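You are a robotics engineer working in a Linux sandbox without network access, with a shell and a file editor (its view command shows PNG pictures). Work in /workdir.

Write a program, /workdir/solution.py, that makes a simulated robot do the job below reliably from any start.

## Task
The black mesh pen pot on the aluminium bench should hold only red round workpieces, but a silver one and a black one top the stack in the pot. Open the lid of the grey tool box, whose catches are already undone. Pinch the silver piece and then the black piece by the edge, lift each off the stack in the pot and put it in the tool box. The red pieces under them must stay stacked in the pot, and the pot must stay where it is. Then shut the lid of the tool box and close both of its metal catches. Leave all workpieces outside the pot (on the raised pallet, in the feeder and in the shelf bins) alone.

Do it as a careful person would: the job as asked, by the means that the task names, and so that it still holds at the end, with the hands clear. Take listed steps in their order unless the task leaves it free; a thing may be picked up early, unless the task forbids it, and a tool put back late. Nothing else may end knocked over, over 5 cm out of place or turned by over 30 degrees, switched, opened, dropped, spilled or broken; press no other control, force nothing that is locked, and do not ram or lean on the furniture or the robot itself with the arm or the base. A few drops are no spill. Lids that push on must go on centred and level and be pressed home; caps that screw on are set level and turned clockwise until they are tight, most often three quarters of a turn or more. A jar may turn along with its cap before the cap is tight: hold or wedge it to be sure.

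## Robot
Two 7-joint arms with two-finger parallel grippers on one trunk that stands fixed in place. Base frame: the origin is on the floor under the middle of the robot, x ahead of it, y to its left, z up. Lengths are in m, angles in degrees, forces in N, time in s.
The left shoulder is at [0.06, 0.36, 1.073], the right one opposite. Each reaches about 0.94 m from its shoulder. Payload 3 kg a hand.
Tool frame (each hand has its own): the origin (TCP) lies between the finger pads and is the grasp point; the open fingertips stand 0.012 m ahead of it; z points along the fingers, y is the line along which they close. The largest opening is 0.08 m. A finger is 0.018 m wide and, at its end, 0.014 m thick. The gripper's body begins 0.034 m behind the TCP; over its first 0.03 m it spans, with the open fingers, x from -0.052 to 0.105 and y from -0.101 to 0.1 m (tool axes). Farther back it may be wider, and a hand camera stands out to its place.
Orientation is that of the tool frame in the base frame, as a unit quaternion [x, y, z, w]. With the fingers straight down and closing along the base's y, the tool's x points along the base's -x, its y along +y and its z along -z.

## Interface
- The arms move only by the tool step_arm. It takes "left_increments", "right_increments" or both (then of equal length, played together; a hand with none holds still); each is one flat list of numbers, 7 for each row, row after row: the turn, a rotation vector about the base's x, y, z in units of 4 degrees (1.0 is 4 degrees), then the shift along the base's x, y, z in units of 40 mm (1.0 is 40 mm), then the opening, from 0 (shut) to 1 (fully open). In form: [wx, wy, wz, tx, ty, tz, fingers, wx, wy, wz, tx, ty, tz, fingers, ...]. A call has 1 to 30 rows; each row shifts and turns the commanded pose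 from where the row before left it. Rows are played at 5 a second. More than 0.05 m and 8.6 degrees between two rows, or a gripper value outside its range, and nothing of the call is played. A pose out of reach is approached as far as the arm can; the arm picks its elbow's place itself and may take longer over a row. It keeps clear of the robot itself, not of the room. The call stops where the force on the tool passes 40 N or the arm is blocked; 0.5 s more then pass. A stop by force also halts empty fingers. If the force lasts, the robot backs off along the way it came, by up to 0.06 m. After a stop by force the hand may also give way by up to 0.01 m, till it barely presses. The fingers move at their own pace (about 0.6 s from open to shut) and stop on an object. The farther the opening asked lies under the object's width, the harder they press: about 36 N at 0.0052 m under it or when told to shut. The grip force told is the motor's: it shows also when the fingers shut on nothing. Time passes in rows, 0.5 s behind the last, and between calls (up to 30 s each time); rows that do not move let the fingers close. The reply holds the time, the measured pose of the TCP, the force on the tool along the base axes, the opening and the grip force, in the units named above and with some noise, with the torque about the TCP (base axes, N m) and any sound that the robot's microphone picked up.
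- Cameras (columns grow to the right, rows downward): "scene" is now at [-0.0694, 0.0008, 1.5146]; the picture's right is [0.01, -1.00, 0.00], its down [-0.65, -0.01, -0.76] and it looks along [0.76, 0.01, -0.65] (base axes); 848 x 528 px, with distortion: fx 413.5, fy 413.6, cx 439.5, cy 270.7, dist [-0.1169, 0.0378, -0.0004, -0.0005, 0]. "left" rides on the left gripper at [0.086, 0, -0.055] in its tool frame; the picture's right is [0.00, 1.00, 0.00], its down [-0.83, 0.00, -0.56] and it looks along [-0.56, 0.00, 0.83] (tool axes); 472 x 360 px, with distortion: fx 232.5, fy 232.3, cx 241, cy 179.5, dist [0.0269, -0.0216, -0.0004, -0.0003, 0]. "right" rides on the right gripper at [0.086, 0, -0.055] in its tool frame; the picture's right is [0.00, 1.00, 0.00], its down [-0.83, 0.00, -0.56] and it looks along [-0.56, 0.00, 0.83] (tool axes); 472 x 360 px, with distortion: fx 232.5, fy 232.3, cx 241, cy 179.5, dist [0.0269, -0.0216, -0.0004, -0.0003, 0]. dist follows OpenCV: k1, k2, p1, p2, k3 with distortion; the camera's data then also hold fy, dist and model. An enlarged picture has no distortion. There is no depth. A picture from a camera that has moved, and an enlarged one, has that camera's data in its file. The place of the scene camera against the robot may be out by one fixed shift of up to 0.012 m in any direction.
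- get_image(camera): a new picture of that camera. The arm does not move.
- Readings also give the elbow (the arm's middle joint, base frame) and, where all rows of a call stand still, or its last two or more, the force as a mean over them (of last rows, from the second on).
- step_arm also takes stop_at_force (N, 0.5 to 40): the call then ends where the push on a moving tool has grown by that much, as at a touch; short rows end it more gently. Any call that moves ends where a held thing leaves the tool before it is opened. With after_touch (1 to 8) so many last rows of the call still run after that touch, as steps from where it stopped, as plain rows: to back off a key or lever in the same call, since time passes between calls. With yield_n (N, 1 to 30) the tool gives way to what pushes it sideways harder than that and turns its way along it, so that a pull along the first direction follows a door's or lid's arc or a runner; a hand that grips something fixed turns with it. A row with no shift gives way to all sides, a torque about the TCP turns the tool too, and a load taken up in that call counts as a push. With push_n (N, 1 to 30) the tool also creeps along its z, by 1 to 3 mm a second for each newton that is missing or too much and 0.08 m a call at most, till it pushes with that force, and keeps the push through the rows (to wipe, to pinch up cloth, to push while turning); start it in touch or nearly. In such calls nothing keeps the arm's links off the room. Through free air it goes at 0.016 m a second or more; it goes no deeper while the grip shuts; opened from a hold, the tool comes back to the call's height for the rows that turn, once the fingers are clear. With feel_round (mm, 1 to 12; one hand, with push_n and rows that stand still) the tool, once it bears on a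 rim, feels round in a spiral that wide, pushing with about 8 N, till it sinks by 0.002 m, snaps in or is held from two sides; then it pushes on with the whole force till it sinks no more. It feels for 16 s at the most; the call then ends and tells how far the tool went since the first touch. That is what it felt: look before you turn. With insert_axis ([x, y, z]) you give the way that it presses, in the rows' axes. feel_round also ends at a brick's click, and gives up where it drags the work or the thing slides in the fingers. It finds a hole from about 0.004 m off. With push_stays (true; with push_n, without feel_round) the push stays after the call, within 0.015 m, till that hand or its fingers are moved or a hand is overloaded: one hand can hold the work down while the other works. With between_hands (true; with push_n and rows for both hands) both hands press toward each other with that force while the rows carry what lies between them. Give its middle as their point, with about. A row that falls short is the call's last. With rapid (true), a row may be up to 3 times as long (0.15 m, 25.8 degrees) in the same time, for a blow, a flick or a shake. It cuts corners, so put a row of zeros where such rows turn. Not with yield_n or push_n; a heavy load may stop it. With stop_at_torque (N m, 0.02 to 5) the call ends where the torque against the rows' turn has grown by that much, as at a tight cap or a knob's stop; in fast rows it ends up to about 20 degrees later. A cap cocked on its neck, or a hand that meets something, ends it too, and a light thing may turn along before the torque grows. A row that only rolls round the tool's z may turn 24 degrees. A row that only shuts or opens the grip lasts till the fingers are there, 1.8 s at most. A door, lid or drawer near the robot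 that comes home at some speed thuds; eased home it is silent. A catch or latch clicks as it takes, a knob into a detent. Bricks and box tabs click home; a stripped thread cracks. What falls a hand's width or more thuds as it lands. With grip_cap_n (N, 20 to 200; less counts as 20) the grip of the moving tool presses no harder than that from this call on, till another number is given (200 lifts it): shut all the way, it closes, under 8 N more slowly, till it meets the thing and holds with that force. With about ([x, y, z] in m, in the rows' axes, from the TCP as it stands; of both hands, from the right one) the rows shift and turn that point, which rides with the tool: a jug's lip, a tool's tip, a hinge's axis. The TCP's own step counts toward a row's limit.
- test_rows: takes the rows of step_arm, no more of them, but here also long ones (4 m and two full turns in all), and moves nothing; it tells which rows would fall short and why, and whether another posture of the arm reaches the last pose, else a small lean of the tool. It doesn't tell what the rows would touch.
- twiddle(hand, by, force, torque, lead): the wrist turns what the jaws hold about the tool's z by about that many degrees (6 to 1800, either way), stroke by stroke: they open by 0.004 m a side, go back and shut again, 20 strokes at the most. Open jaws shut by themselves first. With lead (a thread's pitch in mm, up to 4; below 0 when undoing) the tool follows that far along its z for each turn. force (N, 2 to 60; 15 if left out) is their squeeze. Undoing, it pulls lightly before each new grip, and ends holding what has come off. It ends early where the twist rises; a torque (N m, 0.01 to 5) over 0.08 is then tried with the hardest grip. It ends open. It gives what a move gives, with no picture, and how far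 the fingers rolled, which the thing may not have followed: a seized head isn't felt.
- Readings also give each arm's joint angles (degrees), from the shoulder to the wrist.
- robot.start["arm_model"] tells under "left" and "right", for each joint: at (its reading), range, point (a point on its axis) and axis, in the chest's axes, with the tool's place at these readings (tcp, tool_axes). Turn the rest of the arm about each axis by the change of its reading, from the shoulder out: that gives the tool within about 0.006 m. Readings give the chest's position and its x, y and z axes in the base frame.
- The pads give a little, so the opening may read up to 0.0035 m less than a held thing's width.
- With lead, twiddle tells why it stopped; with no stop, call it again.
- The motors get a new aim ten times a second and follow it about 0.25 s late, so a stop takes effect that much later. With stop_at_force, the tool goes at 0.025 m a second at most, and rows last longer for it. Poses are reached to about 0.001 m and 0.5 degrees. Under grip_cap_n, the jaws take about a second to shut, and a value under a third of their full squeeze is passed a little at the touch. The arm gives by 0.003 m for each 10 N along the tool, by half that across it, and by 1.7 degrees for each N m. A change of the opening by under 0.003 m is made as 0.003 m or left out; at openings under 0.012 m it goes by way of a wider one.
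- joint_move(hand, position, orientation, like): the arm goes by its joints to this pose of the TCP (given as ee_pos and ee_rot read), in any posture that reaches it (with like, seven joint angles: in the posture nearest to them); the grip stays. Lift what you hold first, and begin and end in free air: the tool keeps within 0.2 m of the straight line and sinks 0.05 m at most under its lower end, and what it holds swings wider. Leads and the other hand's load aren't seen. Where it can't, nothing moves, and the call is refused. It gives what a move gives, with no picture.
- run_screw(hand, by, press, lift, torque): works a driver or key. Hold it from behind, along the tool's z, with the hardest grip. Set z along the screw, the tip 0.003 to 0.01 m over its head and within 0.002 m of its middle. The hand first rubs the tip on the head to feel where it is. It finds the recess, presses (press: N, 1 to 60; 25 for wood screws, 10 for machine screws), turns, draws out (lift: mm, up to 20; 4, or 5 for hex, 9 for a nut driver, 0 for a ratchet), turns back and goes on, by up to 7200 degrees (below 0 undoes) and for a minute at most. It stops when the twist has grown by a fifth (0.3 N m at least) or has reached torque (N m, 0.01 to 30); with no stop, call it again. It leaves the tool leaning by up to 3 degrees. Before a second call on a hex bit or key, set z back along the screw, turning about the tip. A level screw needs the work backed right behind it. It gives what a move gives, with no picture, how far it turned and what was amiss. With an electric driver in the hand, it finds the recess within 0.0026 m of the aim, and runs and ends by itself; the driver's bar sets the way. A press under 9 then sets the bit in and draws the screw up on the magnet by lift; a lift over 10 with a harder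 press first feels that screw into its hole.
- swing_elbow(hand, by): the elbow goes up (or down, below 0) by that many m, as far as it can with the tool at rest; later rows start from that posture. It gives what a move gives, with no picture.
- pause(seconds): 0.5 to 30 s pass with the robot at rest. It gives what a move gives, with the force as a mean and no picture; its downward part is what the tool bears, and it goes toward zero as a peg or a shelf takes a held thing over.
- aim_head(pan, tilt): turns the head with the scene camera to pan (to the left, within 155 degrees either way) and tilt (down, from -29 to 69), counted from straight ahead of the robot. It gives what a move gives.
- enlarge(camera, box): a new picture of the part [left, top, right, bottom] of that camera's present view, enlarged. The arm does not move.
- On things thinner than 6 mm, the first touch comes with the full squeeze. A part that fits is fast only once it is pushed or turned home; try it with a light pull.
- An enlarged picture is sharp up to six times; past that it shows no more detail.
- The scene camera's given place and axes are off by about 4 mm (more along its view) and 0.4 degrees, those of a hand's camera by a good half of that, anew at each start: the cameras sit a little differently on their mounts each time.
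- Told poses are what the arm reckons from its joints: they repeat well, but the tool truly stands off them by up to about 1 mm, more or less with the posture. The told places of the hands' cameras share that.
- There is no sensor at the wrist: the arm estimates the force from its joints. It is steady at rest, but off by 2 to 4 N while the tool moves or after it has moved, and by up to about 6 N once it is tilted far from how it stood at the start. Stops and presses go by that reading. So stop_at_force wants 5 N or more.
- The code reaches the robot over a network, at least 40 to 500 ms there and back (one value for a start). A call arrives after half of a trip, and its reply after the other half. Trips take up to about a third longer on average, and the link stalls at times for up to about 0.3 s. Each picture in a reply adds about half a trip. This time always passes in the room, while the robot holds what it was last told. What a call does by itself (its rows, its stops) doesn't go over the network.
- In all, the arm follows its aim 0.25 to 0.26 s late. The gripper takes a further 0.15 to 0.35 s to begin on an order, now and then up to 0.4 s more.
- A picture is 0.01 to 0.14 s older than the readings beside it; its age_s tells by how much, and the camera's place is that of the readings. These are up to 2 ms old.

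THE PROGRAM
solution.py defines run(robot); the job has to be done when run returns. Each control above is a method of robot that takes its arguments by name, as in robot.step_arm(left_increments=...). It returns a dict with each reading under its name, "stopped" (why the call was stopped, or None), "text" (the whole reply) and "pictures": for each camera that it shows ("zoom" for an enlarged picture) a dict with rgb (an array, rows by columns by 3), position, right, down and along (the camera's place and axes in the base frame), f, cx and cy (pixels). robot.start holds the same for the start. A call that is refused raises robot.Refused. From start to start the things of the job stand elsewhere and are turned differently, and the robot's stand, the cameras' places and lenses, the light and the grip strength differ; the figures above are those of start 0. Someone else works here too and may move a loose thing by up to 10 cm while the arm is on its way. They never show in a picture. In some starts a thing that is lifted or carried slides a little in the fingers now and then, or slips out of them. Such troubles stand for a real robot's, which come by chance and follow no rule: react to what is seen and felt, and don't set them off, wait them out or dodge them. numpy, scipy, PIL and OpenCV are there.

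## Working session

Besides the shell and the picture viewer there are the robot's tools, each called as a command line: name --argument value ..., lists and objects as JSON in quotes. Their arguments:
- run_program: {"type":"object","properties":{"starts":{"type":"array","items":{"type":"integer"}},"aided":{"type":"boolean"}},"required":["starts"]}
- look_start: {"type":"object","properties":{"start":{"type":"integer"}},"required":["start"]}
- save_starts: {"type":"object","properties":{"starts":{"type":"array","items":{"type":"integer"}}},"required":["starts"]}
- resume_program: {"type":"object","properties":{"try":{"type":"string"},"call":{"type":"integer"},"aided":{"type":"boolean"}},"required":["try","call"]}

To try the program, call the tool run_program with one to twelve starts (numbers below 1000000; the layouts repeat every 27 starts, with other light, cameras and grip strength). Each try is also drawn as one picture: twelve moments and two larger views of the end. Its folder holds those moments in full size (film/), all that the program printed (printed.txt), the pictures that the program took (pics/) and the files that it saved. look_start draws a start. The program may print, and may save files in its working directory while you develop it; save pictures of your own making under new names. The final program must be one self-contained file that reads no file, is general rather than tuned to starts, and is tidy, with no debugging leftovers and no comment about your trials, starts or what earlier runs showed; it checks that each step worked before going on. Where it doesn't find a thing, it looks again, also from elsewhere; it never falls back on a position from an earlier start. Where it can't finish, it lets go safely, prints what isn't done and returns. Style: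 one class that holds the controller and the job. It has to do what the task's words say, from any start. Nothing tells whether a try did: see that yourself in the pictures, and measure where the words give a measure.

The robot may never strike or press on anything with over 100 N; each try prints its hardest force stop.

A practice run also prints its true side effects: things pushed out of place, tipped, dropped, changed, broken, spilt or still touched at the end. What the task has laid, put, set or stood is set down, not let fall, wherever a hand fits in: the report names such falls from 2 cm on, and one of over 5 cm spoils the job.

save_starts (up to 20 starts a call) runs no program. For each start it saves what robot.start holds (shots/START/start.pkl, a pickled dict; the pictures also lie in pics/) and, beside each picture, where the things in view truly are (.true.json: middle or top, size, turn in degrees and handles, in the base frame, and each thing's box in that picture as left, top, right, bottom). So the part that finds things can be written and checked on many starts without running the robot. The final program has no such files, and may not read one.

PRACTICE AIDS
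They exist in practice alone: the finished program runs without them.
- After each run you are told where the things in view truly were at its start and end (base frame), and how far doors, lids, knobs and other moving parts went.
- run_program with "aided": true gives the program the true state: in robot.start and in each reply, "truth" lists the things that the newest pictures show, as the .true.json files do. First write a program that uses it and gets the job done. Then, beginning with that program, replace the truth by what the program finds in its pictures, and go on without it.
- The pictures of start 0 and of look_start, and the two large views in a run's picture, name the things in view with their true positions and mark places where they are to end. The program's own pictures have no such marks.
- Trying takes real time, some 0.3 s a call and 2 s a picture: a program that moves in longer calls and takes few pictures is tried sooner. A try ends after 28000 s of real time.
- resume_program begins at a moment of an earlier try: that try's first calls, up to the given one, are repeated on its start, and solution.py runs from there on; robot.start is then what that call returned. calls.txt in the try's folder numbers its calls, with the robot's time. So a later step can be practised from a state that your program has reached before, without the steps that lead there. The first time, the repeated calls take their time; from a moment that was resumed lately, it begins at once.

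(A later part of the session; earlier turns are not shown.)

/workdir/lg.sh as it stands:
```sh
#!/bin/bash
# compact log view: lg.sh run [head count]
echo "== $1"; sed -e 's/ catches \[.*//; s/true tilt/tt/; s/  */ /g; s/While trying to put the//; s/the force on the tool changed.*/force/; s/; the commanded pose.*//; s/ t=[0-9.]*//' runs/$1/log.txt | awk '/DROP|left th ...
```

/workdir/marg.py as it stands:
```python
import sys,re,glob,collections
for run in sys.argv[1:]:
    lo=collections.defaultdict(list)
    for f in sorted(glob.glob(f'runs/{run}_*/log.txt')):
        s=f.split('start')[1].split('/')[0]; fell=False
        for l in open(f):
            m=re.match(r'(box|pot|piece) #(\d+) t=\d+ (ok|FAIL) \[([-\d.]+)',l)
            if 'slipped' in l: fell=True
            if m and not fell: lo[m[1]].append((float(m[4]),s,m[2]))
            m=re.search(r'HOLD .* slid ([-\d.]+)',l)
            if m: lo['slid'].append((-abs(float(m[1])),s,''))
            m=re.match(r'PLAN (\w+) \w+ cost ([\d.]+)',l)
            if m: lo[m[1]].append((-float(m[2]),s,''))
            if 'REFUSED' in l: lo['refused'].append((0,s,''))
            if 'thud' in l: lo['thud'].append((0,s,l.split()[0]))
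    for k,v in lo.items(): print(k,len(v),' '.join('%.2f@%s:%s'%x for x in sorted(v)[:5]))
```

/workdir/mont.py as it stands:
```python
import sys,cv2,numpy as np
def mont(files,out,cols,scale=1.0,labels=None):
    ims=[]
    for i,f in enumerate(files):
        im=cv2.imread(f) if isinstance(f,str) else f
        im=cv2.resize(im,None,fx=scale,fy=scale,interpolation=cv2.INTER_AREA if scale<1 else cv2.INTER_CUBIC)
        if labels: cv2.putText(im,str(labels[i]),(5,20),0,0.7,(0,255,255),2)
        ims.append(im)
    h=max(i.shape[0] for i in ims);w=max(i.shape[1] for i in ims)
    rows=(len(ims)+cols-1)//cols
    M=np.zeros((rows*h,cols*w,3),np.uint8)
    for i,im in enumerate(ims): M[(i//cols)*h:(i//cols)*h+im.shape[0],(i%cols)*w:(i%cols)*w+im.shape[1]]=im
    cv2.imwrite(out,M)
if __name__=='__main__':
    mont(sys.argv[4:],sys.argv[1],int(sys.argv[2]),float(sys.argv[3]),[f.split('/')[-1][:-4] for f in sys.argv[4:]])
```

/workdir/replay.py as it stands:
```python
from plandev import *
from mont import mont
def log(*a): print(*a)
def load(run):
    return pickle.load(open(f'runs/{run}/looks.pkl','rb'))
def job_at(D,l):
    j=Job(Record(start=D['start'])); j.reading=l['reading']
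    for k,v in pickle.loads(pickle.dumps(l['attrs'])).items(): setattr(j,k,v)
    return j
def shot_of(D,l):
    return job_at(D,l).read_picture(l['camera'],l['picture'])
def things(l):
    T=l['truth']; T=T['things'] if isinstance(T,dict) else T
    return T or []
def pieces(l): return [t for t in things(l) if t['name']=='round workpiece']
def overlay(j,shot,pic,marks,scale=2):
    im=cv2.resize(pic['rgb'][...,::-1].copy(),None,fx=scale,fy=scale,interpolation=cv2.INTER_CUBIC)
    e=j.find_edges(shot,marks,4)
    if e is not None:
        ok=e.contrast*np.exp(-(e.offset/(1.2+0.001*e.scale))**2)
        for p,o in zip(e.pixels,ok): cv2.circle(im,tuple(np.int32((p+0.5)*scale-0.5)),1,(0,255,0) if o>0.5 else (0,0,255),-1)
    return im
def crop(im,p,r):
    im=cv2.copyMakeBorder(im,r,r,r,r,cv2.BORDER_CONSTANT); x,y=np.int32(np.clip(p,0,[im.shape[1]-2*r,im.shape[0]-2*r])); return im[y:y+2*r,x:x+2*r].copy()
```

View /workdir/v/a.png

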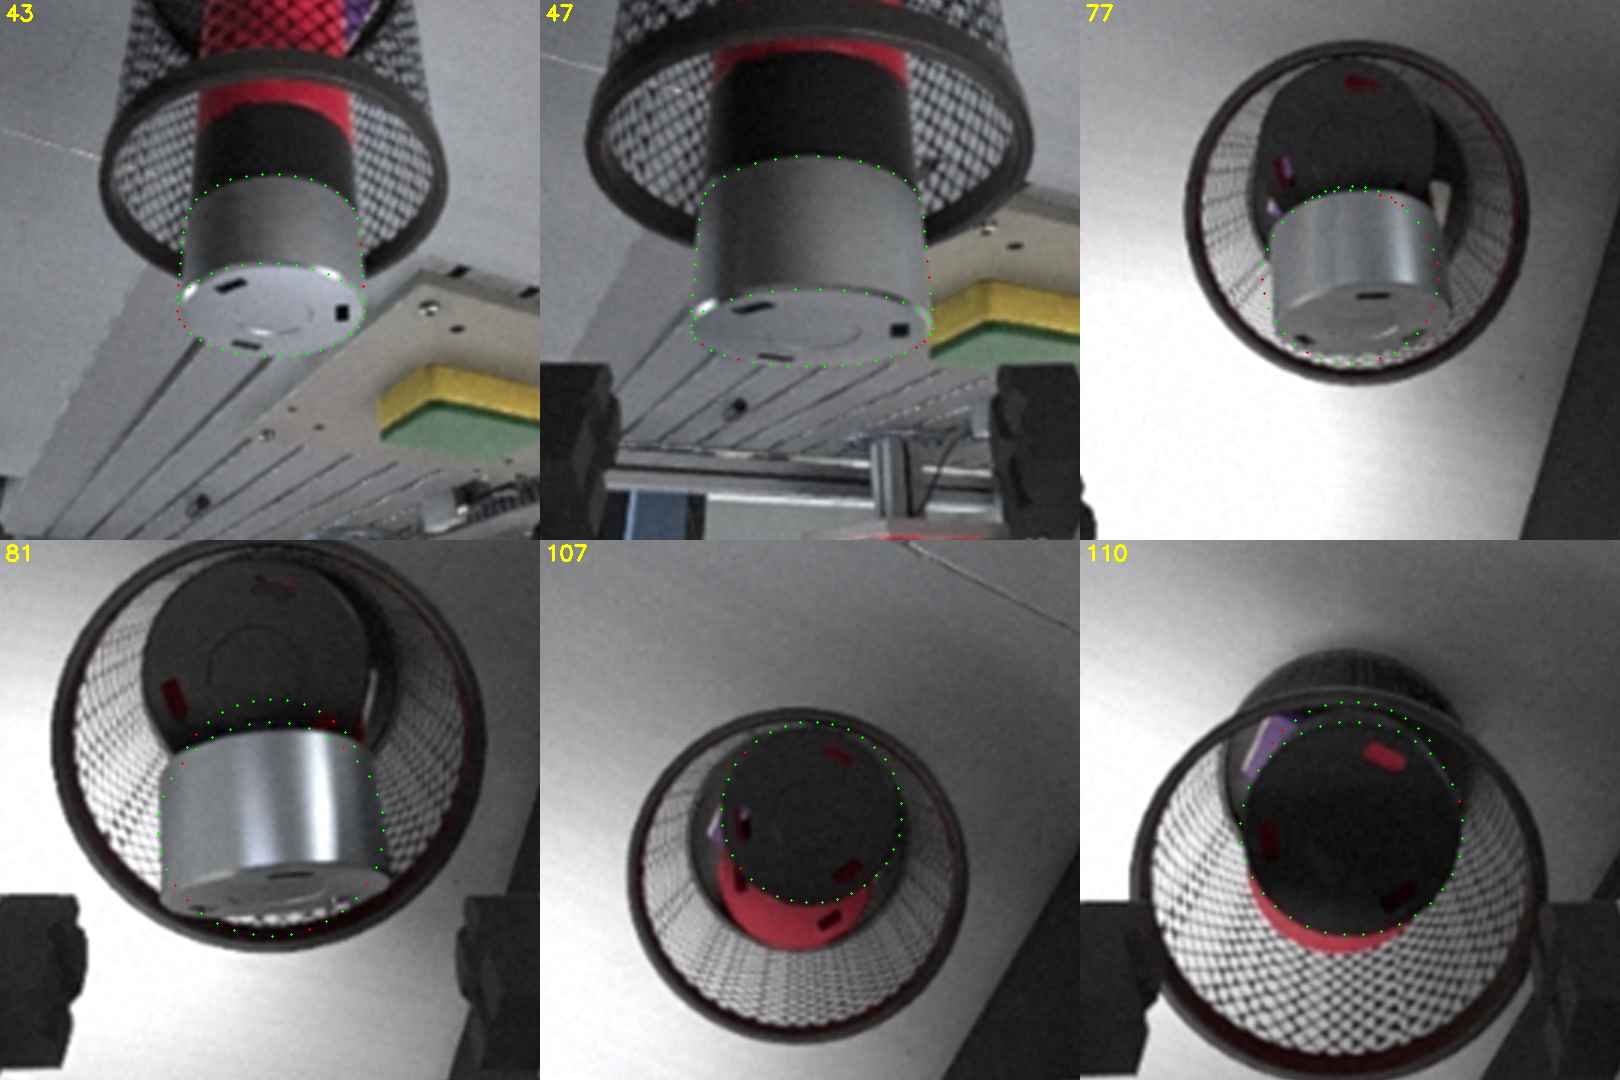

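run_program --starts '[200,201,202,203,204,205,206,207,208,209,210,211]'

```text
start 200: the program ran to its end; ended at 214 s after 113 calls; force stops 0; side effects: none; picture: runs/033_start200/film.png
truly, at the start (base frame, m): tool box lid middle [0.51, -0.093, 0.946], turned to -0.0 degrees (shut 0.0, open 105.0); round workpiece middle [0.53, 0.26, 0.897], turned -90.0 degrees; tool box middle [0.509, -0.092, 0.841], turned -39.0 degrees; round workpiece middle [0.53, 0.26, 0.874], turned -90.0 degrees; tool box left catch middle [0.478, 0.076, 0.861], turned to 100.0 degrees (shut 0.0, open 100.0); tool box right catch middle [0.339, -0.099, 0.861], turned to 100.0 degrees (shut 0.0, open 100.0); round workpiece middle [0.53, 0.26, 0.852], turned -90.0 degrees
truly, at the end (base frame, m): tool box lid middle [0.517, -0.091, 0.946], turned to -0.0 degrees (shut 0.0, open 105.0); round workpiece middle [0.51, -0.046, 0.795], turned 161.0 degrees; tool box middle [0.515, -0.09, 0.841], turned -38.0 degrees; round workpiece middle [0.444, -0.127, 0.795], turned -129.0 degrees; tool box left catch middle [0.5, 0.064, 0.901], turned to 0.0 degrees (shut 0.0, open 100.0); tool box right catch middle [0.362, -0.111, 0.901], turned to 0.0 degrees (shut 0.0, open 100.0); round workpiece middle [0.53, 0.26, 0.852], turned -90.0 degrees
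truly, parts that move: tool box lid turns from 0 (shut) to 105 (open) degrees: -0 at the start, -0 to 105 on the way, -0 at the end; tool box left catch turns from 0 (shut) to 100 (open) degrees: 100 at the start, -0 to 100 on the way, 0 at the end; tool box right catch turns from 0 (shut) to 100 (open) degrees: 100 at the start, -0 to 100 on the way, 0 at the end; top bench drawer unit drawer slides from 0 (shut) to 455 (open) mm: 0 at the start, 0 to 0 on the way, 0 at the end; emergency stop button slides from 0 (shut) to 6 (open) mm: 0 at the start, 0 to 0 on the way, 0 at the end; TEST key slides from 0 (shut) to 2 (open) mm: -0 at the start, -0 to -0 on the way, -0 at the end; FEED key slides from 0 (shut) to 2 (open) mm: -0 at the start, -0 to -0 on the way, -0 at the end; main switch turns from 0 (shut) to 90 (open) degrees: 0 at the start, 0 to 0 on the way, 0 at the end
The job is done.

start 201: the program ran to its end; ended at 216 s after 126 calls; force stops 0; side effects: none; picture: runs/033_start201/film.png
truly, at the start (base frame, m): tool box lid middle [0.52, -0.137, 0.946], turned to -0.0 degrees (shut 0.0, open 105.0); round workpiece middle [0.48, 0.21, 0.897], turned -90.0 degrees; tool box middle [0.521, -0.139, 0.841], turned 113.0 degrees; round workpiece middle [0.48, 0.21, 0.874], turned -90.0 degrees; tool box left catch middle [0.466, -0.3, 0.861], turned to 100.0 degrees (shut 0.0, open 100.0); tool box right catch middle [0.673, -0.214, 0.861], turned to 100.0 degrees (shut 0.0, open 100.0); round workpiece middle [0.48, 0.21, 0.852], turned -90.0 degrees
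truly, at the end (base frame, m): tool box lid middle [0.519, -0.131, 0.946], turned to -0.0 degrees (shut 0.0, open 105.0); round workpiece middle [0.533, -0.086, 0.795], turned -107.0 degrees; tool box middle [0.52, -0.133, 0.841], turned 113.0 degrees; round workpiece middle [0.599, -0.127, 0.795], turned -114.0 degrees; tool box left catch middle [0.458, -0.275, 0.901], turned to 0.0 degrees (shut 0.0, open 100.0); tool box right catch middle [0.664, -0.189, 0.901], turned to 0.0 degrees (shut 0.0, open 100.0); round workpiece middle [0.481, 0.211, 0.852], turned -90.0 degrees
truly, parts that move: tool box lid turns from 0 (shut) to 105 (open) degrees: -0 at the start, -0 to 105 on the way, -0 at the end; tool box left catch turns from 0 (shut) to 100 (open) degrees: 100 at the start, -0 to 100 on the way, 0 at the end; tool box right catch turns from 0 (shut) to 100 (open) degrees: 100 at the start, -0 to 100 on the way, 0 at the end; emergency stop button slides from 0 (shut) to 6 (open) mm: 0 at the start, 0 to 0 on the way, 0 at the end; TEST key slides from 0 (shut) to 2 (open) mm: -0 at the start, -0 to -0 on the way, -0 at the end; FEED key slides from 0 (shut) to 2 (open) mm: -0 at the start, -0 to -0 on the way, -0 at the end; main switch turns from 0 (shut) to 90 (open) degrees: 0 at the start, 0 to 0 on the way, 0 at the end; top bench drawer unit drawer slides from 0 (shut) to 455 (open) mm: 0 at the start, 0 to 0 on the way, 0 at the end
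The job is done.

start 202: the program ran to its end; ended at 206 s after 116 calls; force stops 0; side effects: none; picture: runs/033_start202/film.png
truly, at the start (base frame, m): tool box lid middle [0.59, -0.231, 0.946], turned to -0.0 degrees (shut 0.0, open 105.0); round workpiece middle [0.53, 0.21, 0.897], turned -90.0 degrees; tool box middle [0.59, -0.229, 0.841], turned -85.0 degrees; round workpiece middle [0.53, 0.21, 0.874], turned -90.0 degrees; tool box left catch middle [0.69, -0.091, 0.861], turned to 100.0 degrees (shut 0.0, open 100.0); tool box right catch middle [0.466, -0.112, 0.861], turned to 100.0 degrees (shut 0.0, open 100.0); round workpiece middle [0.53, 0.21, 0.852], turned -90.0 degrees
truly, at the end (base frame, m): tool box lid middle [0.588, -0.236, 0.946], turned to -0.0 degrees (shut 0.0, open 105.0); round workpiece middle [0.66, -0.195, 0.795], turned -135.0 degrees; tool box middle [0.587, -0.235, 0.841], turned -85.0 degrees; round workpiece middle [0.556, -0.205, 0.795], turned -124.0 degrees; tool box left catch middle [0.689, -0.117, 0.901], turned to 0.0 degrees (shut 0.0, open 100.0); tool box right catch middle [0.466, -0.138, 0.901], turned to 0.0 degrees (shut 0.0, open 100.0); round workpiece middle [0.53, 0.21, 0.852], turned -90.0 degrees
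truly, parts that move: tool box lid turns from 0 (shut) to 105 (open) degrees: -0 at the start, -0 to 105 on the way, -0 at the end; tool box left catch turns from 0 (shut) to 100 (open) degrees: 100 at the start, -0 to 100 on the way, 0 at the end; tool box right catch turns from 0 (shut) to 100 (open) degrees: 100 at the start, -0 to 100 on the way, 0 at the end; main switch turns from 0 (shut) to 90 (open) degrees: 0 at the start, 0 to 0 on the way, 0 at the end; top bench drawer unit drawer slides from 0 (shut) to 455 (open) mm: 0 at the start, 0 to 0 on the way, 0 at the end; emergency stop button slides from 0 (shut) to 6 (open) mm: 0 at the start, 0 to 0 on the way, 0 at the end; feeder pusher slides from 0 (shut) to 75 (open) mm: 0 at the start, 0 to 0 on the way, 0 at the end; FEED key slides from 0 (shut) to 2 (open) mm: -0 at the start, -0 to -0 on the way, -0 at the end
The job is done.

start 203: the program ran to its end; ended at 254 s after 123 calls; force stops 0; side effects: none; picture: runs/033_start203/film.png
truly, at the start (base frame, m): tool box lid middle [0.48, -0.176, 0.946], turned to -0.0 degrees (shut 0.0, open 105.0); round workpiece middle [0.48, 0.16, 0.897], turned -90.0 degrees; tool box middle [0.478, -0.177, 0.841], turned 23.0 degrees; round workpiece middle [0.48, 0.16, 0.874], turned -90.0 degrees; tool box left catch middle [0.317, -0.123, 0.861], turned to 100.0 degrees (shut 0.0, open 100.0); tool box right catch middle [0.404, -0.33, 0.861], turned to 100.0 degrees (shut 0.0, open 100.0); round workpiece middle [0.48, 0.16, 0.852], turned -90.0 degrees
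truly, at the end (base frame, m): tool box lid middle [0.485, -0.174, 0.946], turned to -0.0 degrees (shut 0.0, open 105.0); tool box middle [0.483, -0.174, 0.841], turned 23.0 degrees; tool box left catch middle [0.34, -0.113, 0.901], turned to 0.0 degrees (shut 0.0, open 100.0); tool box right catch middle [0.428, -0.319, 0.901], turned to 0.0 degrees (shut 0.0, open 100.0); round workpiece middle [0.48, 0.16, 0.852], turned -90.0 degrees
truly, parts that move: tool box lid turns from 0 (shut) to 105 (open) degrees: -0 at the start, -0 to 105 on the way, -0 at the end; tool box left catch turns from 0 (shut) to 100 (open) degrees: 100 at the start, -0 to 100 on the way, 0 at the end; tool box right catch turns from 0 (shut) to 100 (open) degrees: 100 at the start, -0 to 100 on the way, 0 at the end; main switch turns from 0 (shut) to 90 (open) degrees: 0 at the start, 0 to 0 on the way, 0 at the end; FEED key slides from 0 (shut) to 2 (open) mm: -0 at the start, -0 to -0 on the way, -0 at the end; TEST key slides from 0 (shut) to 2 (open) mm: -0 at the start, -0 to -0 on the way, -0 at the end; emergency stop button slides from 0 (shut) to 6 (open) mm: 0 at the start, 0 to 0 on the way, 0 at the end; top bench drawer unit drawer slides from 0 (shut) to 455 (open) mm: 0 at the start, 0 to 0 on the way, 0 at the end
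The job is done.

start 204: the program ran to its end; ended at 247 s after 133 calls; force stops 0; side effects: none; picture: runs/033_start204/film.png
truly, at the start (base frame, m): tool box lid middle [0.581, -0.008, 0.946], turned to -0.0 degrees (shut 0.0, open 105.0); round workpiece middle [0.53, 0.26, 0.897], turned -90.0 degrees; tool box middle [0.582, -0.009, 0.841], turned 133.0 degrees; round workpiece middle [0.53, 0.26, 0.874], turned -90.0 degrees; tool box left catch middle [0.588, -0.179, 0.861], turned to 100.0 degrees (shut 0.0, open 100.0); tool box right catch middle [0.751, -0.025, 0.861], turned to 100.0 degrees (shut 0.0, open 100.0); round workpiece middle [0.53, 0.26, 0.852], turned -90.0 degrees
truly, at the end (base frame, m): tool box lid middle [0.579, -0.006, 0.946], turned to -0.0 degrees (shut 0.0, open 105.0); round workpiece middle [0.602, 0.076, 0.795], turned 83.0 degrees; tool box middle [0.58, -0.007, 0.841], turned 133.0 degrees; round workpiece middle [0.527, 0.003, 0.795], turned 83.0 degrees; tool box left catch middle [0.572, -0.162, 0.901], turned to 0.0 degrees (shut 0.0, open 100.0); tool box right catch middle [0.735, -0.009, 0.901], turned to 0.0 degrees (shut 0.0, open 100.0); round workpiece middle [0.531, 0.26, 0.852], turned -90.0 degrees
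truly, parts that move: tool box lid turns from 0 (shut) to 105 (open) degrees: -0 at the start, -0 to 105 on the way, -0 at the end; tool box left catch turns from 0 (shut) to 100 (open) degrees: 100 at the start, -0 to 100 on the way, 0 at the end; tool box right catch turns from 0 (shut) to 100 (open) degrees: 100 at the start, -0 to 100 on the way, 0 at the end; emergency stop button slides from 0 (shut) to 6 (open) mm: 0 at the start, 0 to 0 on the way, 0 at the end; TEST key slides from 0 (shut) to 2 (open) mm: -0 at the start, -0 to -0 on the way, -0 at the end; FEED key slides from 0 (shut) to 2 (open) mm: -0 at the start, -0 to -0 on the way, -0 at the end; main switch turns from 0 (shut) to 90 (open) degrees: 0 at the start, 0 to 0 on the way, 0 at the end; feeder pusher slides from 0 (shut) to 75 (open) mm: 0 at the start, 0 to 0 on the way, 0 at the end
The job is done.

start 205: the program ran to its end; ended at 219 s after 121 calls; force stops 0; side effects: none; picture: runs/033_start205/film.png
truly, at the start (base frame, m): tool box lid middle [0.475, -0.123, 0.946], turned to -0.0 degrees (shut 0.0, open 105.0); round workpiece middle [0.48, 0.21, 0.897], turned -90.0 degrees; tool box middle [0.476, -0.124, 0.841], turned 149.0 degrees; round workpiece middle [0.48, 0.21, 0.874], turned -90.0 degrees; tool box left catch middle [0.529, -0.286, 0.861], turned to 100.0 degrees (shut 0.0, open 100.0); tool box right catch middle [0.644, -0.093, 0.861], turned to 100.0 degrees (shut 0.0, open 100.0); round workpiece middle [0.48, 0.21, 0.852], turned -90.0 degrees; round workpiece middle [0.48, 0.21, 0.829], turned -90.0 degrees; pen pot middle [0.48, 0.21, 0.829], turned -90.0 degrees
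truly, at the end (base frame, m): tool box lid middle [0.47, -0.122, 0.946], turned to -0.0 degrees (shut 0.0, open 105.0); round workpiece middle [0.475, -0.037, 0.795], turned 180.0 degrees; tool box middle [0.472, -0.123, 0.841], turned 149.0 degrees; round workpiece middle [0.507, -0.107, 0.795], turned 128.0 degrees; tool box left catch middle [0.507, -0.274, 0.901], turned to 0.0 degrees (shut 0.0, open 100.0); tool box right catch middle [0.621, -0.081, 0.901], turned to 0.0 degrees (shut 0.0, open 100.0); round workpiece middle [0.48, 0.21, 0.852], turned -90.0 degrees
truly, parts that move: tool box lid turns from 0 (shut) to 105 (open) degrees: -0 at the start, -0 to 105 on the way, -0 at the end; tool box left catch turns from 0 (shut) to 100 (open) degrees: 100 at the start, -0 to 100 on the way, 0 at the end; tool box right catch turns from 0 (shut) to 100 (open) degrees: 100 at the start, -0 to 100 on the way, 0 at the end; emergency stop button slides from 0 (shut) to 6 (open) mm: 0 at the start, 0 to 0 on the way, 0 at the end; TEST key slides from 0 (shut) to 2 (open) mm: -0 at the start, -0 to -0 on the way, -0 at the end; FEED key slides from 0 (shut) to 2 (open) mm: -0 at the start, -0 to -0 on the way, -0 at the end; main switch turns from 0 (shut) to 90 (open) degrees: 0 at the start, 0 to 0 on the way, 0 at the end; feeder pusher slides from 0 (shut) to 75 (open) mm: 0 at the start, 0 to 0 on the way, 0 at the end
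The job is done.

start 206: the program ran to its end; ended at 305 s after 157 calls; force stops 0; side effects: none; picture: runs/033_start206/film.png
truly, at the start (base frame, m): tool box lid middle [0.572, -0.183, 0.946], turned to -0.0 degrees (shut 0.0, open 105.0); round workpiece middle [0.53, 0.21, 0.897], turned -90.0 degrees; tool box middle [0.573, -0.181, 0.841], turned -100.0 degrees; round workpiece middle [0.53, 0.21, 0.874], turned -90.0 degrees; tool box left catch middle [0.705, -0.075, 0.861], turned to 100.0 degrees (shut 0.0, open 100.0); tool box right catch middle [0.485, -0.035, 0.861], turned to 100.0 degrees (shut 0.0, open 100.0); round workpiece middle [0.53, 0.21, 0.852], turned -90.0 degrees
truly, at the end (base frame, m): tool box lid middle [0.568, -0.19, 0.946], turned to -0.0 degrees (shut 0.0, open 105.0); tool box middle [0.568, -0.188, 0.841], turned -100.0 degrees; tool box left catch middle [0.697, -0.101, 0.901], turned to 0.0 degrees (shut 0.0, open 100.0); tool box right catch middle [0.476, -0.064, 0.901], turned to 0.0 degrees (shut 0.0, open 100.0); round workpiece middle [0.53, 0.21, 0.852], turned -90.0 degrees
truly, parts that move: tool box lid turns from 0 (shut) to 105 (open) degrees: -0 at the start, -0 to 105 on the way, -0 at the end; tool box left catch turns from 0 (shut) to 100 (open) degrees: 100 at the start, -0 to 100 on the way, 0 at the end; tool box right catch turns from 0 (shut) to 100 (open) degrees: 100 at the start, -0 to 100 on the way, 0 at the end; emergency stop button slides from 0 (shut) to 6 (open) mm: 0 at the start, 0 to 0 on the way, 0 at the end; main switch turns from 0 (shut) to 90 (open) degrees: 0 at the start, 0 to 0 on the way, 0 at the end; top bench drawer unit drawer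 slides from 0 (shut) to 455 (open) mm: 0 at the start, 0 to 0 on the way, 0 at the end; FEED key slides from 0 (shut) to 2 (open) mm: -0 at the start, -0 to -0 on the way, -0 at the end; TEST key slides from 0 (shut) to 2 (open) mm: -0 at the start, -0 to -0 on the way, -0 at the end
While trying to put the black piece in the box: the piece slipped from the fingers.
The job is done.

start 207: the program ran to its end; ended at 211 s after 121 calls; force stops 0; side effects: none; picture: runs/033_start207/film.png
truly, at the start (base frame, m): tool box lid middle [0.608, -0.106, 0.946], turned to -0.0 degrees (shut 0.0, open 105.0); round workpiece middle [0.58, 0.21, 0.897], turned -90.0 degrees; tool box middle [0.609, -0.104, 0.841], turned -101.0 degrees; round workpiece middle [0.58, 0.21, 0.874], turned -90.0 degrees; tool box left catch middle [0.743, 0.001, 0.861], turned to 100.0 degrees (shut 0.0, open 100.0); tool box right catch middle [0.522, 0.043, 0.861], turned to 100.0 degrees (shut 0.0, open 100.0); round workpiece middle [0.58, 0.21, 0.852], turned -90.0 degrees
truly, at the end (base frame, m): tool box lid middle [0.604, -0.11, 0.946], turned to -0.0 degrees (shut 0.0, open 105.0); tool box middle [0.605, -0.109, 0.841], turned -101.0 degrees; tool box left catch middle [0.735, -0.025, 0.901], turned to 0.0 degrees (shut 0.0, open 100.0); tool box right catch middle [0.516, 0.018, 0.901], turned to 0.0 degrees (shut 0.0, open 100.0); round workpiece middle [0.58, 0.21, 0.852], turned -90.0 degrees
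truly, parts that move: tool box lid turns from 0 (shut) to 105 (open) degrees: -0 at the start, -0 to 105 on the way, -0 at the end; tool box left catch turns from 0 (shut) to 100 (open) degrees: 100 at the start, -0 to 100 on the way, 0 at the end; tool box right catch turns from 0 (shut) to 100 (open) degrees: 100 at the start, -0 to 100 on the way, 0 at the end; emergency stop button slides from 0 (shut) to 6 (open) mm: 0 at the start, 0 to 0 on the way, 0 at the end; TEST key slides from 0 (shut) to 2 (open) mm: -0 at the start, -0 to -0 on the way, -0 at the end; FEED key slides from 0 (shut) to 2 (open) mm: -0 at the start, -0 to -0 on the way, -0 at the end; main switch turns from 0 (shut) to 90 (open) degrees: 0 at the start, 0 to 0 on the way, 0 at the end; top bench drawer unit drawer slides from 0 (shut) to 455 (open) mm: 0 at the start, 0 to 0 on the way, 0 at the end
The job is done.

start 208: the program ran to its end; ended at 244 s after 120 calls; force stops 0; side effects: none; picture: runs/033_start208/film.png
truly, at the start (base frame, m): tool box lid middle [0.522, -0.161, 0.946], turned to -0.0 degrees (shut 0.0, open 105.0); round workpiece middle [0.53, 0.26, 0.897], turned -90.0 degrees; tool box middle [0.523, -0.163, 0.841], turned 100.0 degrees; round workpiece middle [0.53, 0.26, 0.874], turned -90.0 degrees; tool box left catch middle [0.436, -0.309, 0.861], turned to 100.0 degrees (shut 0.0, open 100.0); tool box right catch middle [0.656, -0.269, 0.861], turned to 100.0 degrees (shut 0.0, open 100.0); round workpiece middle [0.53, 0.26, 0.852], turned -90.0 degrees
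truly, at the end (base frame, m): tool box lid middle [0.52, -0.151, 0.946], turned to -0.0 degrees (shut 0.0, open 105.0); round workpiece middle [0.587, -0.101, 0.795], turned -119.0 degrees; tool box middle [0.52, -0.153, 0.841], turned 100.0 degrees; round workpiece middle [0.599, -0.16, 0.795], turned 170.0 degrees; tool box left catch middle [0.429, -0.278, 0.901], turned to 0.0 degrees (shut 0.0, open 100.0); tool box right catch middle [0.649, -0.239, 0.901], turned to 0.0 degrees (shut 0.0, open 100.0); round workpiece middle [0.53, 0.26, 0.852], turned -90.0 degrees
truly, parts that move: tool box lid turns from 0 (shut) to 105 (open) degrees: -0 at the start, -0 to 105 on the way, -0 at the end; tool box left catch turns from 0 (shut) to 100 (open) degrees: 100 at the start, -0 to 100 on the way, 0 at the end; tool box right catch turns from 0 (shut) to 100 (open) degrees: 100 at the start, -0 to 100 on the way, 0 at the end; emergency stop button slides from 0 (shut) to 6 (open) mm: 0 at the start, 0 to 0 on the way, 0 at the end; TEST key slides from 0 (shut) to 2 (open) mm: -0 at the start, -0 to -0 on the way, -0 at the end; main switch turns from 0 (shut) to 90 (open) degrees: 0 at the start, 0 to 0 on the way, 0 at the end; top bench drawer unit drawer slides from 0 (shut) to 455 (open) mm: 0 at the start, 0 to 0 on the way, 0 at the end; feeder pusher slides from 0 (shut) to 75 (open) mm: 0 at the start, 0 to 0 on the way, 0 at the end
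The job is done.

start 209: the program ran to its end; ended at 234 s after 130 calls; force stops 0; side effects: none; picture: runs/033_start209/film.png
truly, at the start (base frame, m): tool box lid middle [0.585, -0.171, 0.946], turned to -0.0 degrees (shut 0.0, open 105.0); round workpiece middle [0.806, 0.127, 0.897], turned -135.0 degrees; tool box middle [0.583, -0.17, 0.841], turned -17.0 degrees; round workpiece middle [0.806, 0.127, 0.874], turned -135.0 degrees; tool box left catch middle [0.493, -0.026, 0.861], turned to 100.0 degrees (shut 0.0, open 100.0); tool box right catch middle [0.428, -0.24, 0.861], turned to 100.0 degrees (shut 0.0, open 100.0); round workpiece middle [0.806, 0.127, 0.852], turned -135.0 degrees
truly, at the end (base frame, m): tool box lid middle [0.59, -0.177, 0.946], turned to -0.0 degrees (shut 0.0, open 105.0); tool box middle [0.588, -0.176, 0.841], turned -17.0 degrees; tool box left catch middle [0.517, -0.038, 0.901], turned to 0.0 degrees (shut 0.0, open 100.0); tool box right catch middle [0.453, -0.253, 0.901], turned to 0.0 degrees (shut 0.0, open 100.0); round workpiece middle [0.806, 0.127, 0.852], turned -135.0 degrees
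truly, parts that move: tool box lid turns from 0 (shut) to 105 (open) degrees: -0 at the start, -0 to 105 on the way, -0 at the end; tool box left catch turns from 0 (shut) to 100 (open) degrees: 100 at the start, -0 to 100 on the way, 0 at the end; tool box right catch turns from 0 (shut) to 100 (open) degrees: 100 at the start, -0 to 100 on the way, 0 at the end; emergency stop button slides from 0 (shut) to 6 (open) mm: 0 at the start, 0 to 0 on the way, 0 at the end; TEST key slides from 0 (shut) to 2 (open) mm: -0 at the start, -0 to -0 on the way, -0 at the end; FEED key slides from 0 (shut) to 2 (open) mm: -0 at the start, -0 to -0 on the way, -0 at the end; feeder pusher slides from 0 (shut) to 75 (open) mm: 0 at the start, 0 to 0 on the way, 0 at the end; top bench drawer unit drawer slides from 0 (shut) to 455 (open) mm: 0 at the start, 0 to 0 on the way, 0 at the end
The job is done.

start 210: the program ran to its end; ended at 185 s after 114 calls; force stops 0; side effects: none; picture: runs/033_start210/film.png
truly, at the start (base frame, m): tool box lid middle [0.622, -0.037, 0.946], turned to -0.0 degrees (shut 0.0, open 105.0); round workpiece middle [0.53, 0.26, 0.897], turned -90.0 degrees; tool box middle [0.621, -0.038, 0.841], turned 30.0 degrees; round workpiece middle [0.53, 0.26, 0.874], turned -90.0 degrees; tool box left catch middle [0.453, -0.006, 0.861], turned to 100.0 degrees (shut 0.0, open 100.0); tool box right catch middle [0.566, -0.199, 0.861], turned to 100.0 degrees (shut 0.0, open 100.0); round workpiece middle [0.53, 0.26, 0.852], turned -90.0 degrees; round workpiece middle [0.53, 0.26, 0.829], turned -90.0 degrees
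truly, at the end (base frame, m): tool box lid middle [0.626, -0.037, 0.946], turned to -0.0 degrees (shut 0.0, open 105.0); tool box middle [0.625, -0.038, 0.841], turned 30.0 degrees; tool box left catch middle [0.475, 0.005, 0.901], turned to 0.0 degrees (shut 0.0, open 100.0); tool box right catch middle [0.588, -0.188, 0.901], turned to 0.0 degrees (shut 0.0, open 100.0); round workpiece middle [0.53, 0.26, 0.852], turned -90.0 degrees
truly, parts that move: tool box lid turns from 0 (shut) to 105 (open) degrees: -0 at the start, -0 to 105 on the way, -0 at the end; tool box left catch turns from 0 (shut) to 100 (open) degrees: 100 at the start, -0 to 100 on the way, 0 at the end; tool box right catch turns from 0 (shut) to 100 (open) degrees: 100 at the start, -0 to 100 on the way, 0 at the end; FEED key slides from 0 (shut) to 2 (open) mm: -0 at the start, -0 to -0 on the way, -0 at the end; main switch turns from 0 (shut) to 90 (open) degrees: 0 at the start, 0 to 0 on the way, 0 at the end; TEST key slides from 0 (shut) to 2 (open) mm: -0 at the start, -0 to -0 on the way, -0 at the end; emergency stop button slides from 0 (shut) to 6 (open) mm: 0 at the start, 0 to 0 on the way, 0 at the end; top bench drawer unit drawer slides from 0 (shut) to 455 (open) mm: 0 at the start, 0 to 0 on the way, 0 at the end
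The job is done.

start 211: the program ran to its end; ended at 208 s after 122 calls; force stops 0; side effects: none; picture: runs/033_start211/film.png
truly, at the start (base frame, m): tool box lid middle [0.598, -0.162, 0.946], turned to -0.0 degrees (shut 0.0, open 105.0); round workpiece middle [0.58, 0.16, 0.897], turned -90.0 degrees; tool box middle [0.598, -0.164, 0.841], turned 73.0 degrees; round workpiece middle [0.58, 0.16, 0.874], turned -90.0 degrees; tool box left catch middle [0.454, -0.255, 0.861], turned to 100.0 degrees (shut 0.0, open 100.0); tool box right catch middle [0.669, -0.319, 0.861], turned to 100.0 degrees (shut 0.0, open 100.0); round workpiece middle [0.58, 0.16, 0.852], turned -90.0 degrees
truly, at the end (base frame, m): tool box lid middle [0.602, -0.151, 0.946], turned to -0.0 degrees (shut 0.0, open 105.0); round workpiece middle [0.564, -0.178, 0.795], turned -76.0 degrees; tool box middle [0.601, -0.152, 0.841], turned 74.0 degrees; round workpiece middle [0.581, -0.117, 0.795], turned 64.0 degrees; tool box left catch middle [0.464, -0.225, 0.901], turned to 0.0 degrees (shut 0.0, open 100.0); tool box right catch middle [0.68, -0.286, 0.901], turned to 0.0 degrees (shut 0.0, open 100.0); round workpiece middle [0.582, 0.16, 0.852], turned -90.0 degrees
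truly, parts that move: tool box lid turns from 0 (shut) to 105 (open) degrees: -0 at the start, -0 to 105 on the way, -0 at the end; tool box left catch turns from 0 (shut) to 100 (open) degrees: 100 at the start, -0 to 100 on the way, 0 at the end; tool box right catch turns from 0 (shut) to 100 (open) degrees: 100 at the start, -0 to 100 on the way, 0 at the end; emergency stop button slides from 0 (shut) to 6 (open) mm: 0 at the start, 0 to 0 on the way, 0 at the end; TEST key slides from 0 (shut) to 2 (open) mm: -0 at the start, -0 to -0 on the way, -0 at the end; main switch turns from 0 (shut) to 90 (open) degrees: 0 at the start, 0 to 0 on the way, 0 at the end; clip handle turns from -1 (shut) to 23 (open) degrees: -1.1 at the start, -1.1 to -1.1 on the way, -1.1 at the end; top bench drawer unit drawer slides from 0 (shut) to 455 (open) mm: 0 at the start, 0 to 0 on the way, 0 at the end
The job is done.
```

```bash
cd /workdir; export OMP_NUM_THREADS=1; python3 marg.py 033; ./lg.sh 033_start206 16; cat > stowpics.py <<'EOF'
from replay import *
ims=[];lab=[]
for run in sys.argv[1:]:
    D=load(run)
    for l in D['looks']:
        if l['tag'][-1]=='stow_piece':
            ims.append(l['picture']['rgb'][...,::-1].copy()); lab.append(run[9:]+':%d'%l['n'])
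mont([np.uint8(255*(im/255.)**0.6) for im in ims],'v/a.png',4,0.7,lab)
EOF
python3 stowpics.py 033_start203 033_start206 033_start207 033_start209 033_start210
```

```text
box 115 0.68@211:105 0.72@200:30 0.72@209:30 0.73@203:26 0.74@202:25
pot 72 0.50@204:76 0.54@204:44 0.59@204:40 0.60@204:73 0.62@201:70
lid_route 24 -2.70@203: -2.60@210: -2.50@210: -2.30@203: -1.90@209:
pick_route 25 -19.10@206: -12.30@204: -11.00@204: -10.60@205: -9.80@205:
piece 118 0.54@209:39 0.55@200:70 0.55@205:80 0.55@208:35 0.56@208:39
slid 49 -2.50@208: -2.20@201: -2.10@210: -1.90@203: -1.60@204:
stow_route 25 -3.50@204: -3.40@205: -3.30@205: -2.90@204: -1.90@207:
catch_route 24 -6.20@203: -5.90@204: -2.70@203: -2.70@207: -1.80@205:
refused 2 0.00@201: 0.00@205:
thud 1 0.00@206:#75
== 033_start206
 #75 joint_move heard: thud / stopped (right hand): the held thing left the tool
 grip #76 0.0 23.9 at [0.6487, -0.1533, 1.0122]
>>>  black piece in the box: the piece slipped from the fingers.
 inspect [ 0.646 -0.154 0.795] 0.08 1
piece #90 ok [0.59, 0.56, 0.55] at [ 0.669 -0.145 0.802] tilt 90
piece #94 ok [0.68, 0.48, 0.34] at [ 0.668 -0.146 0.803] tilt 90
PLAN pick_route right cost 19.1 [421.509, 24.0] 
piece #100 ok [0.75] at [ 0.669 -0.144 0.803] tilt 89
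piece #104 ok [0.66] at [ 0.67 -0.144 0.804] tilt 88
 grip #107 0.039 32.3 at [0.6707, -0.1425, 0.8109]
piece #109 ok [0.58, 0.57, 0.51] at [ 0.656 -0.169 0.871] tilt 89
 HOLD [3.8 0.1 6.5] slid 1.1
PLAN stow_route right cost 1.8 [-0.055, 0.075, 180.0, 24.0, 0.0] 
piece #112 ok [0.51, 0.5, 0.44] at [ 0.647 -0.175 0.95 ] tilt 89
 HOLD [ 3.9 -0.3 6.3] slid -0.2
 #114 step_arm stopped in row 8 (right hand): force
```

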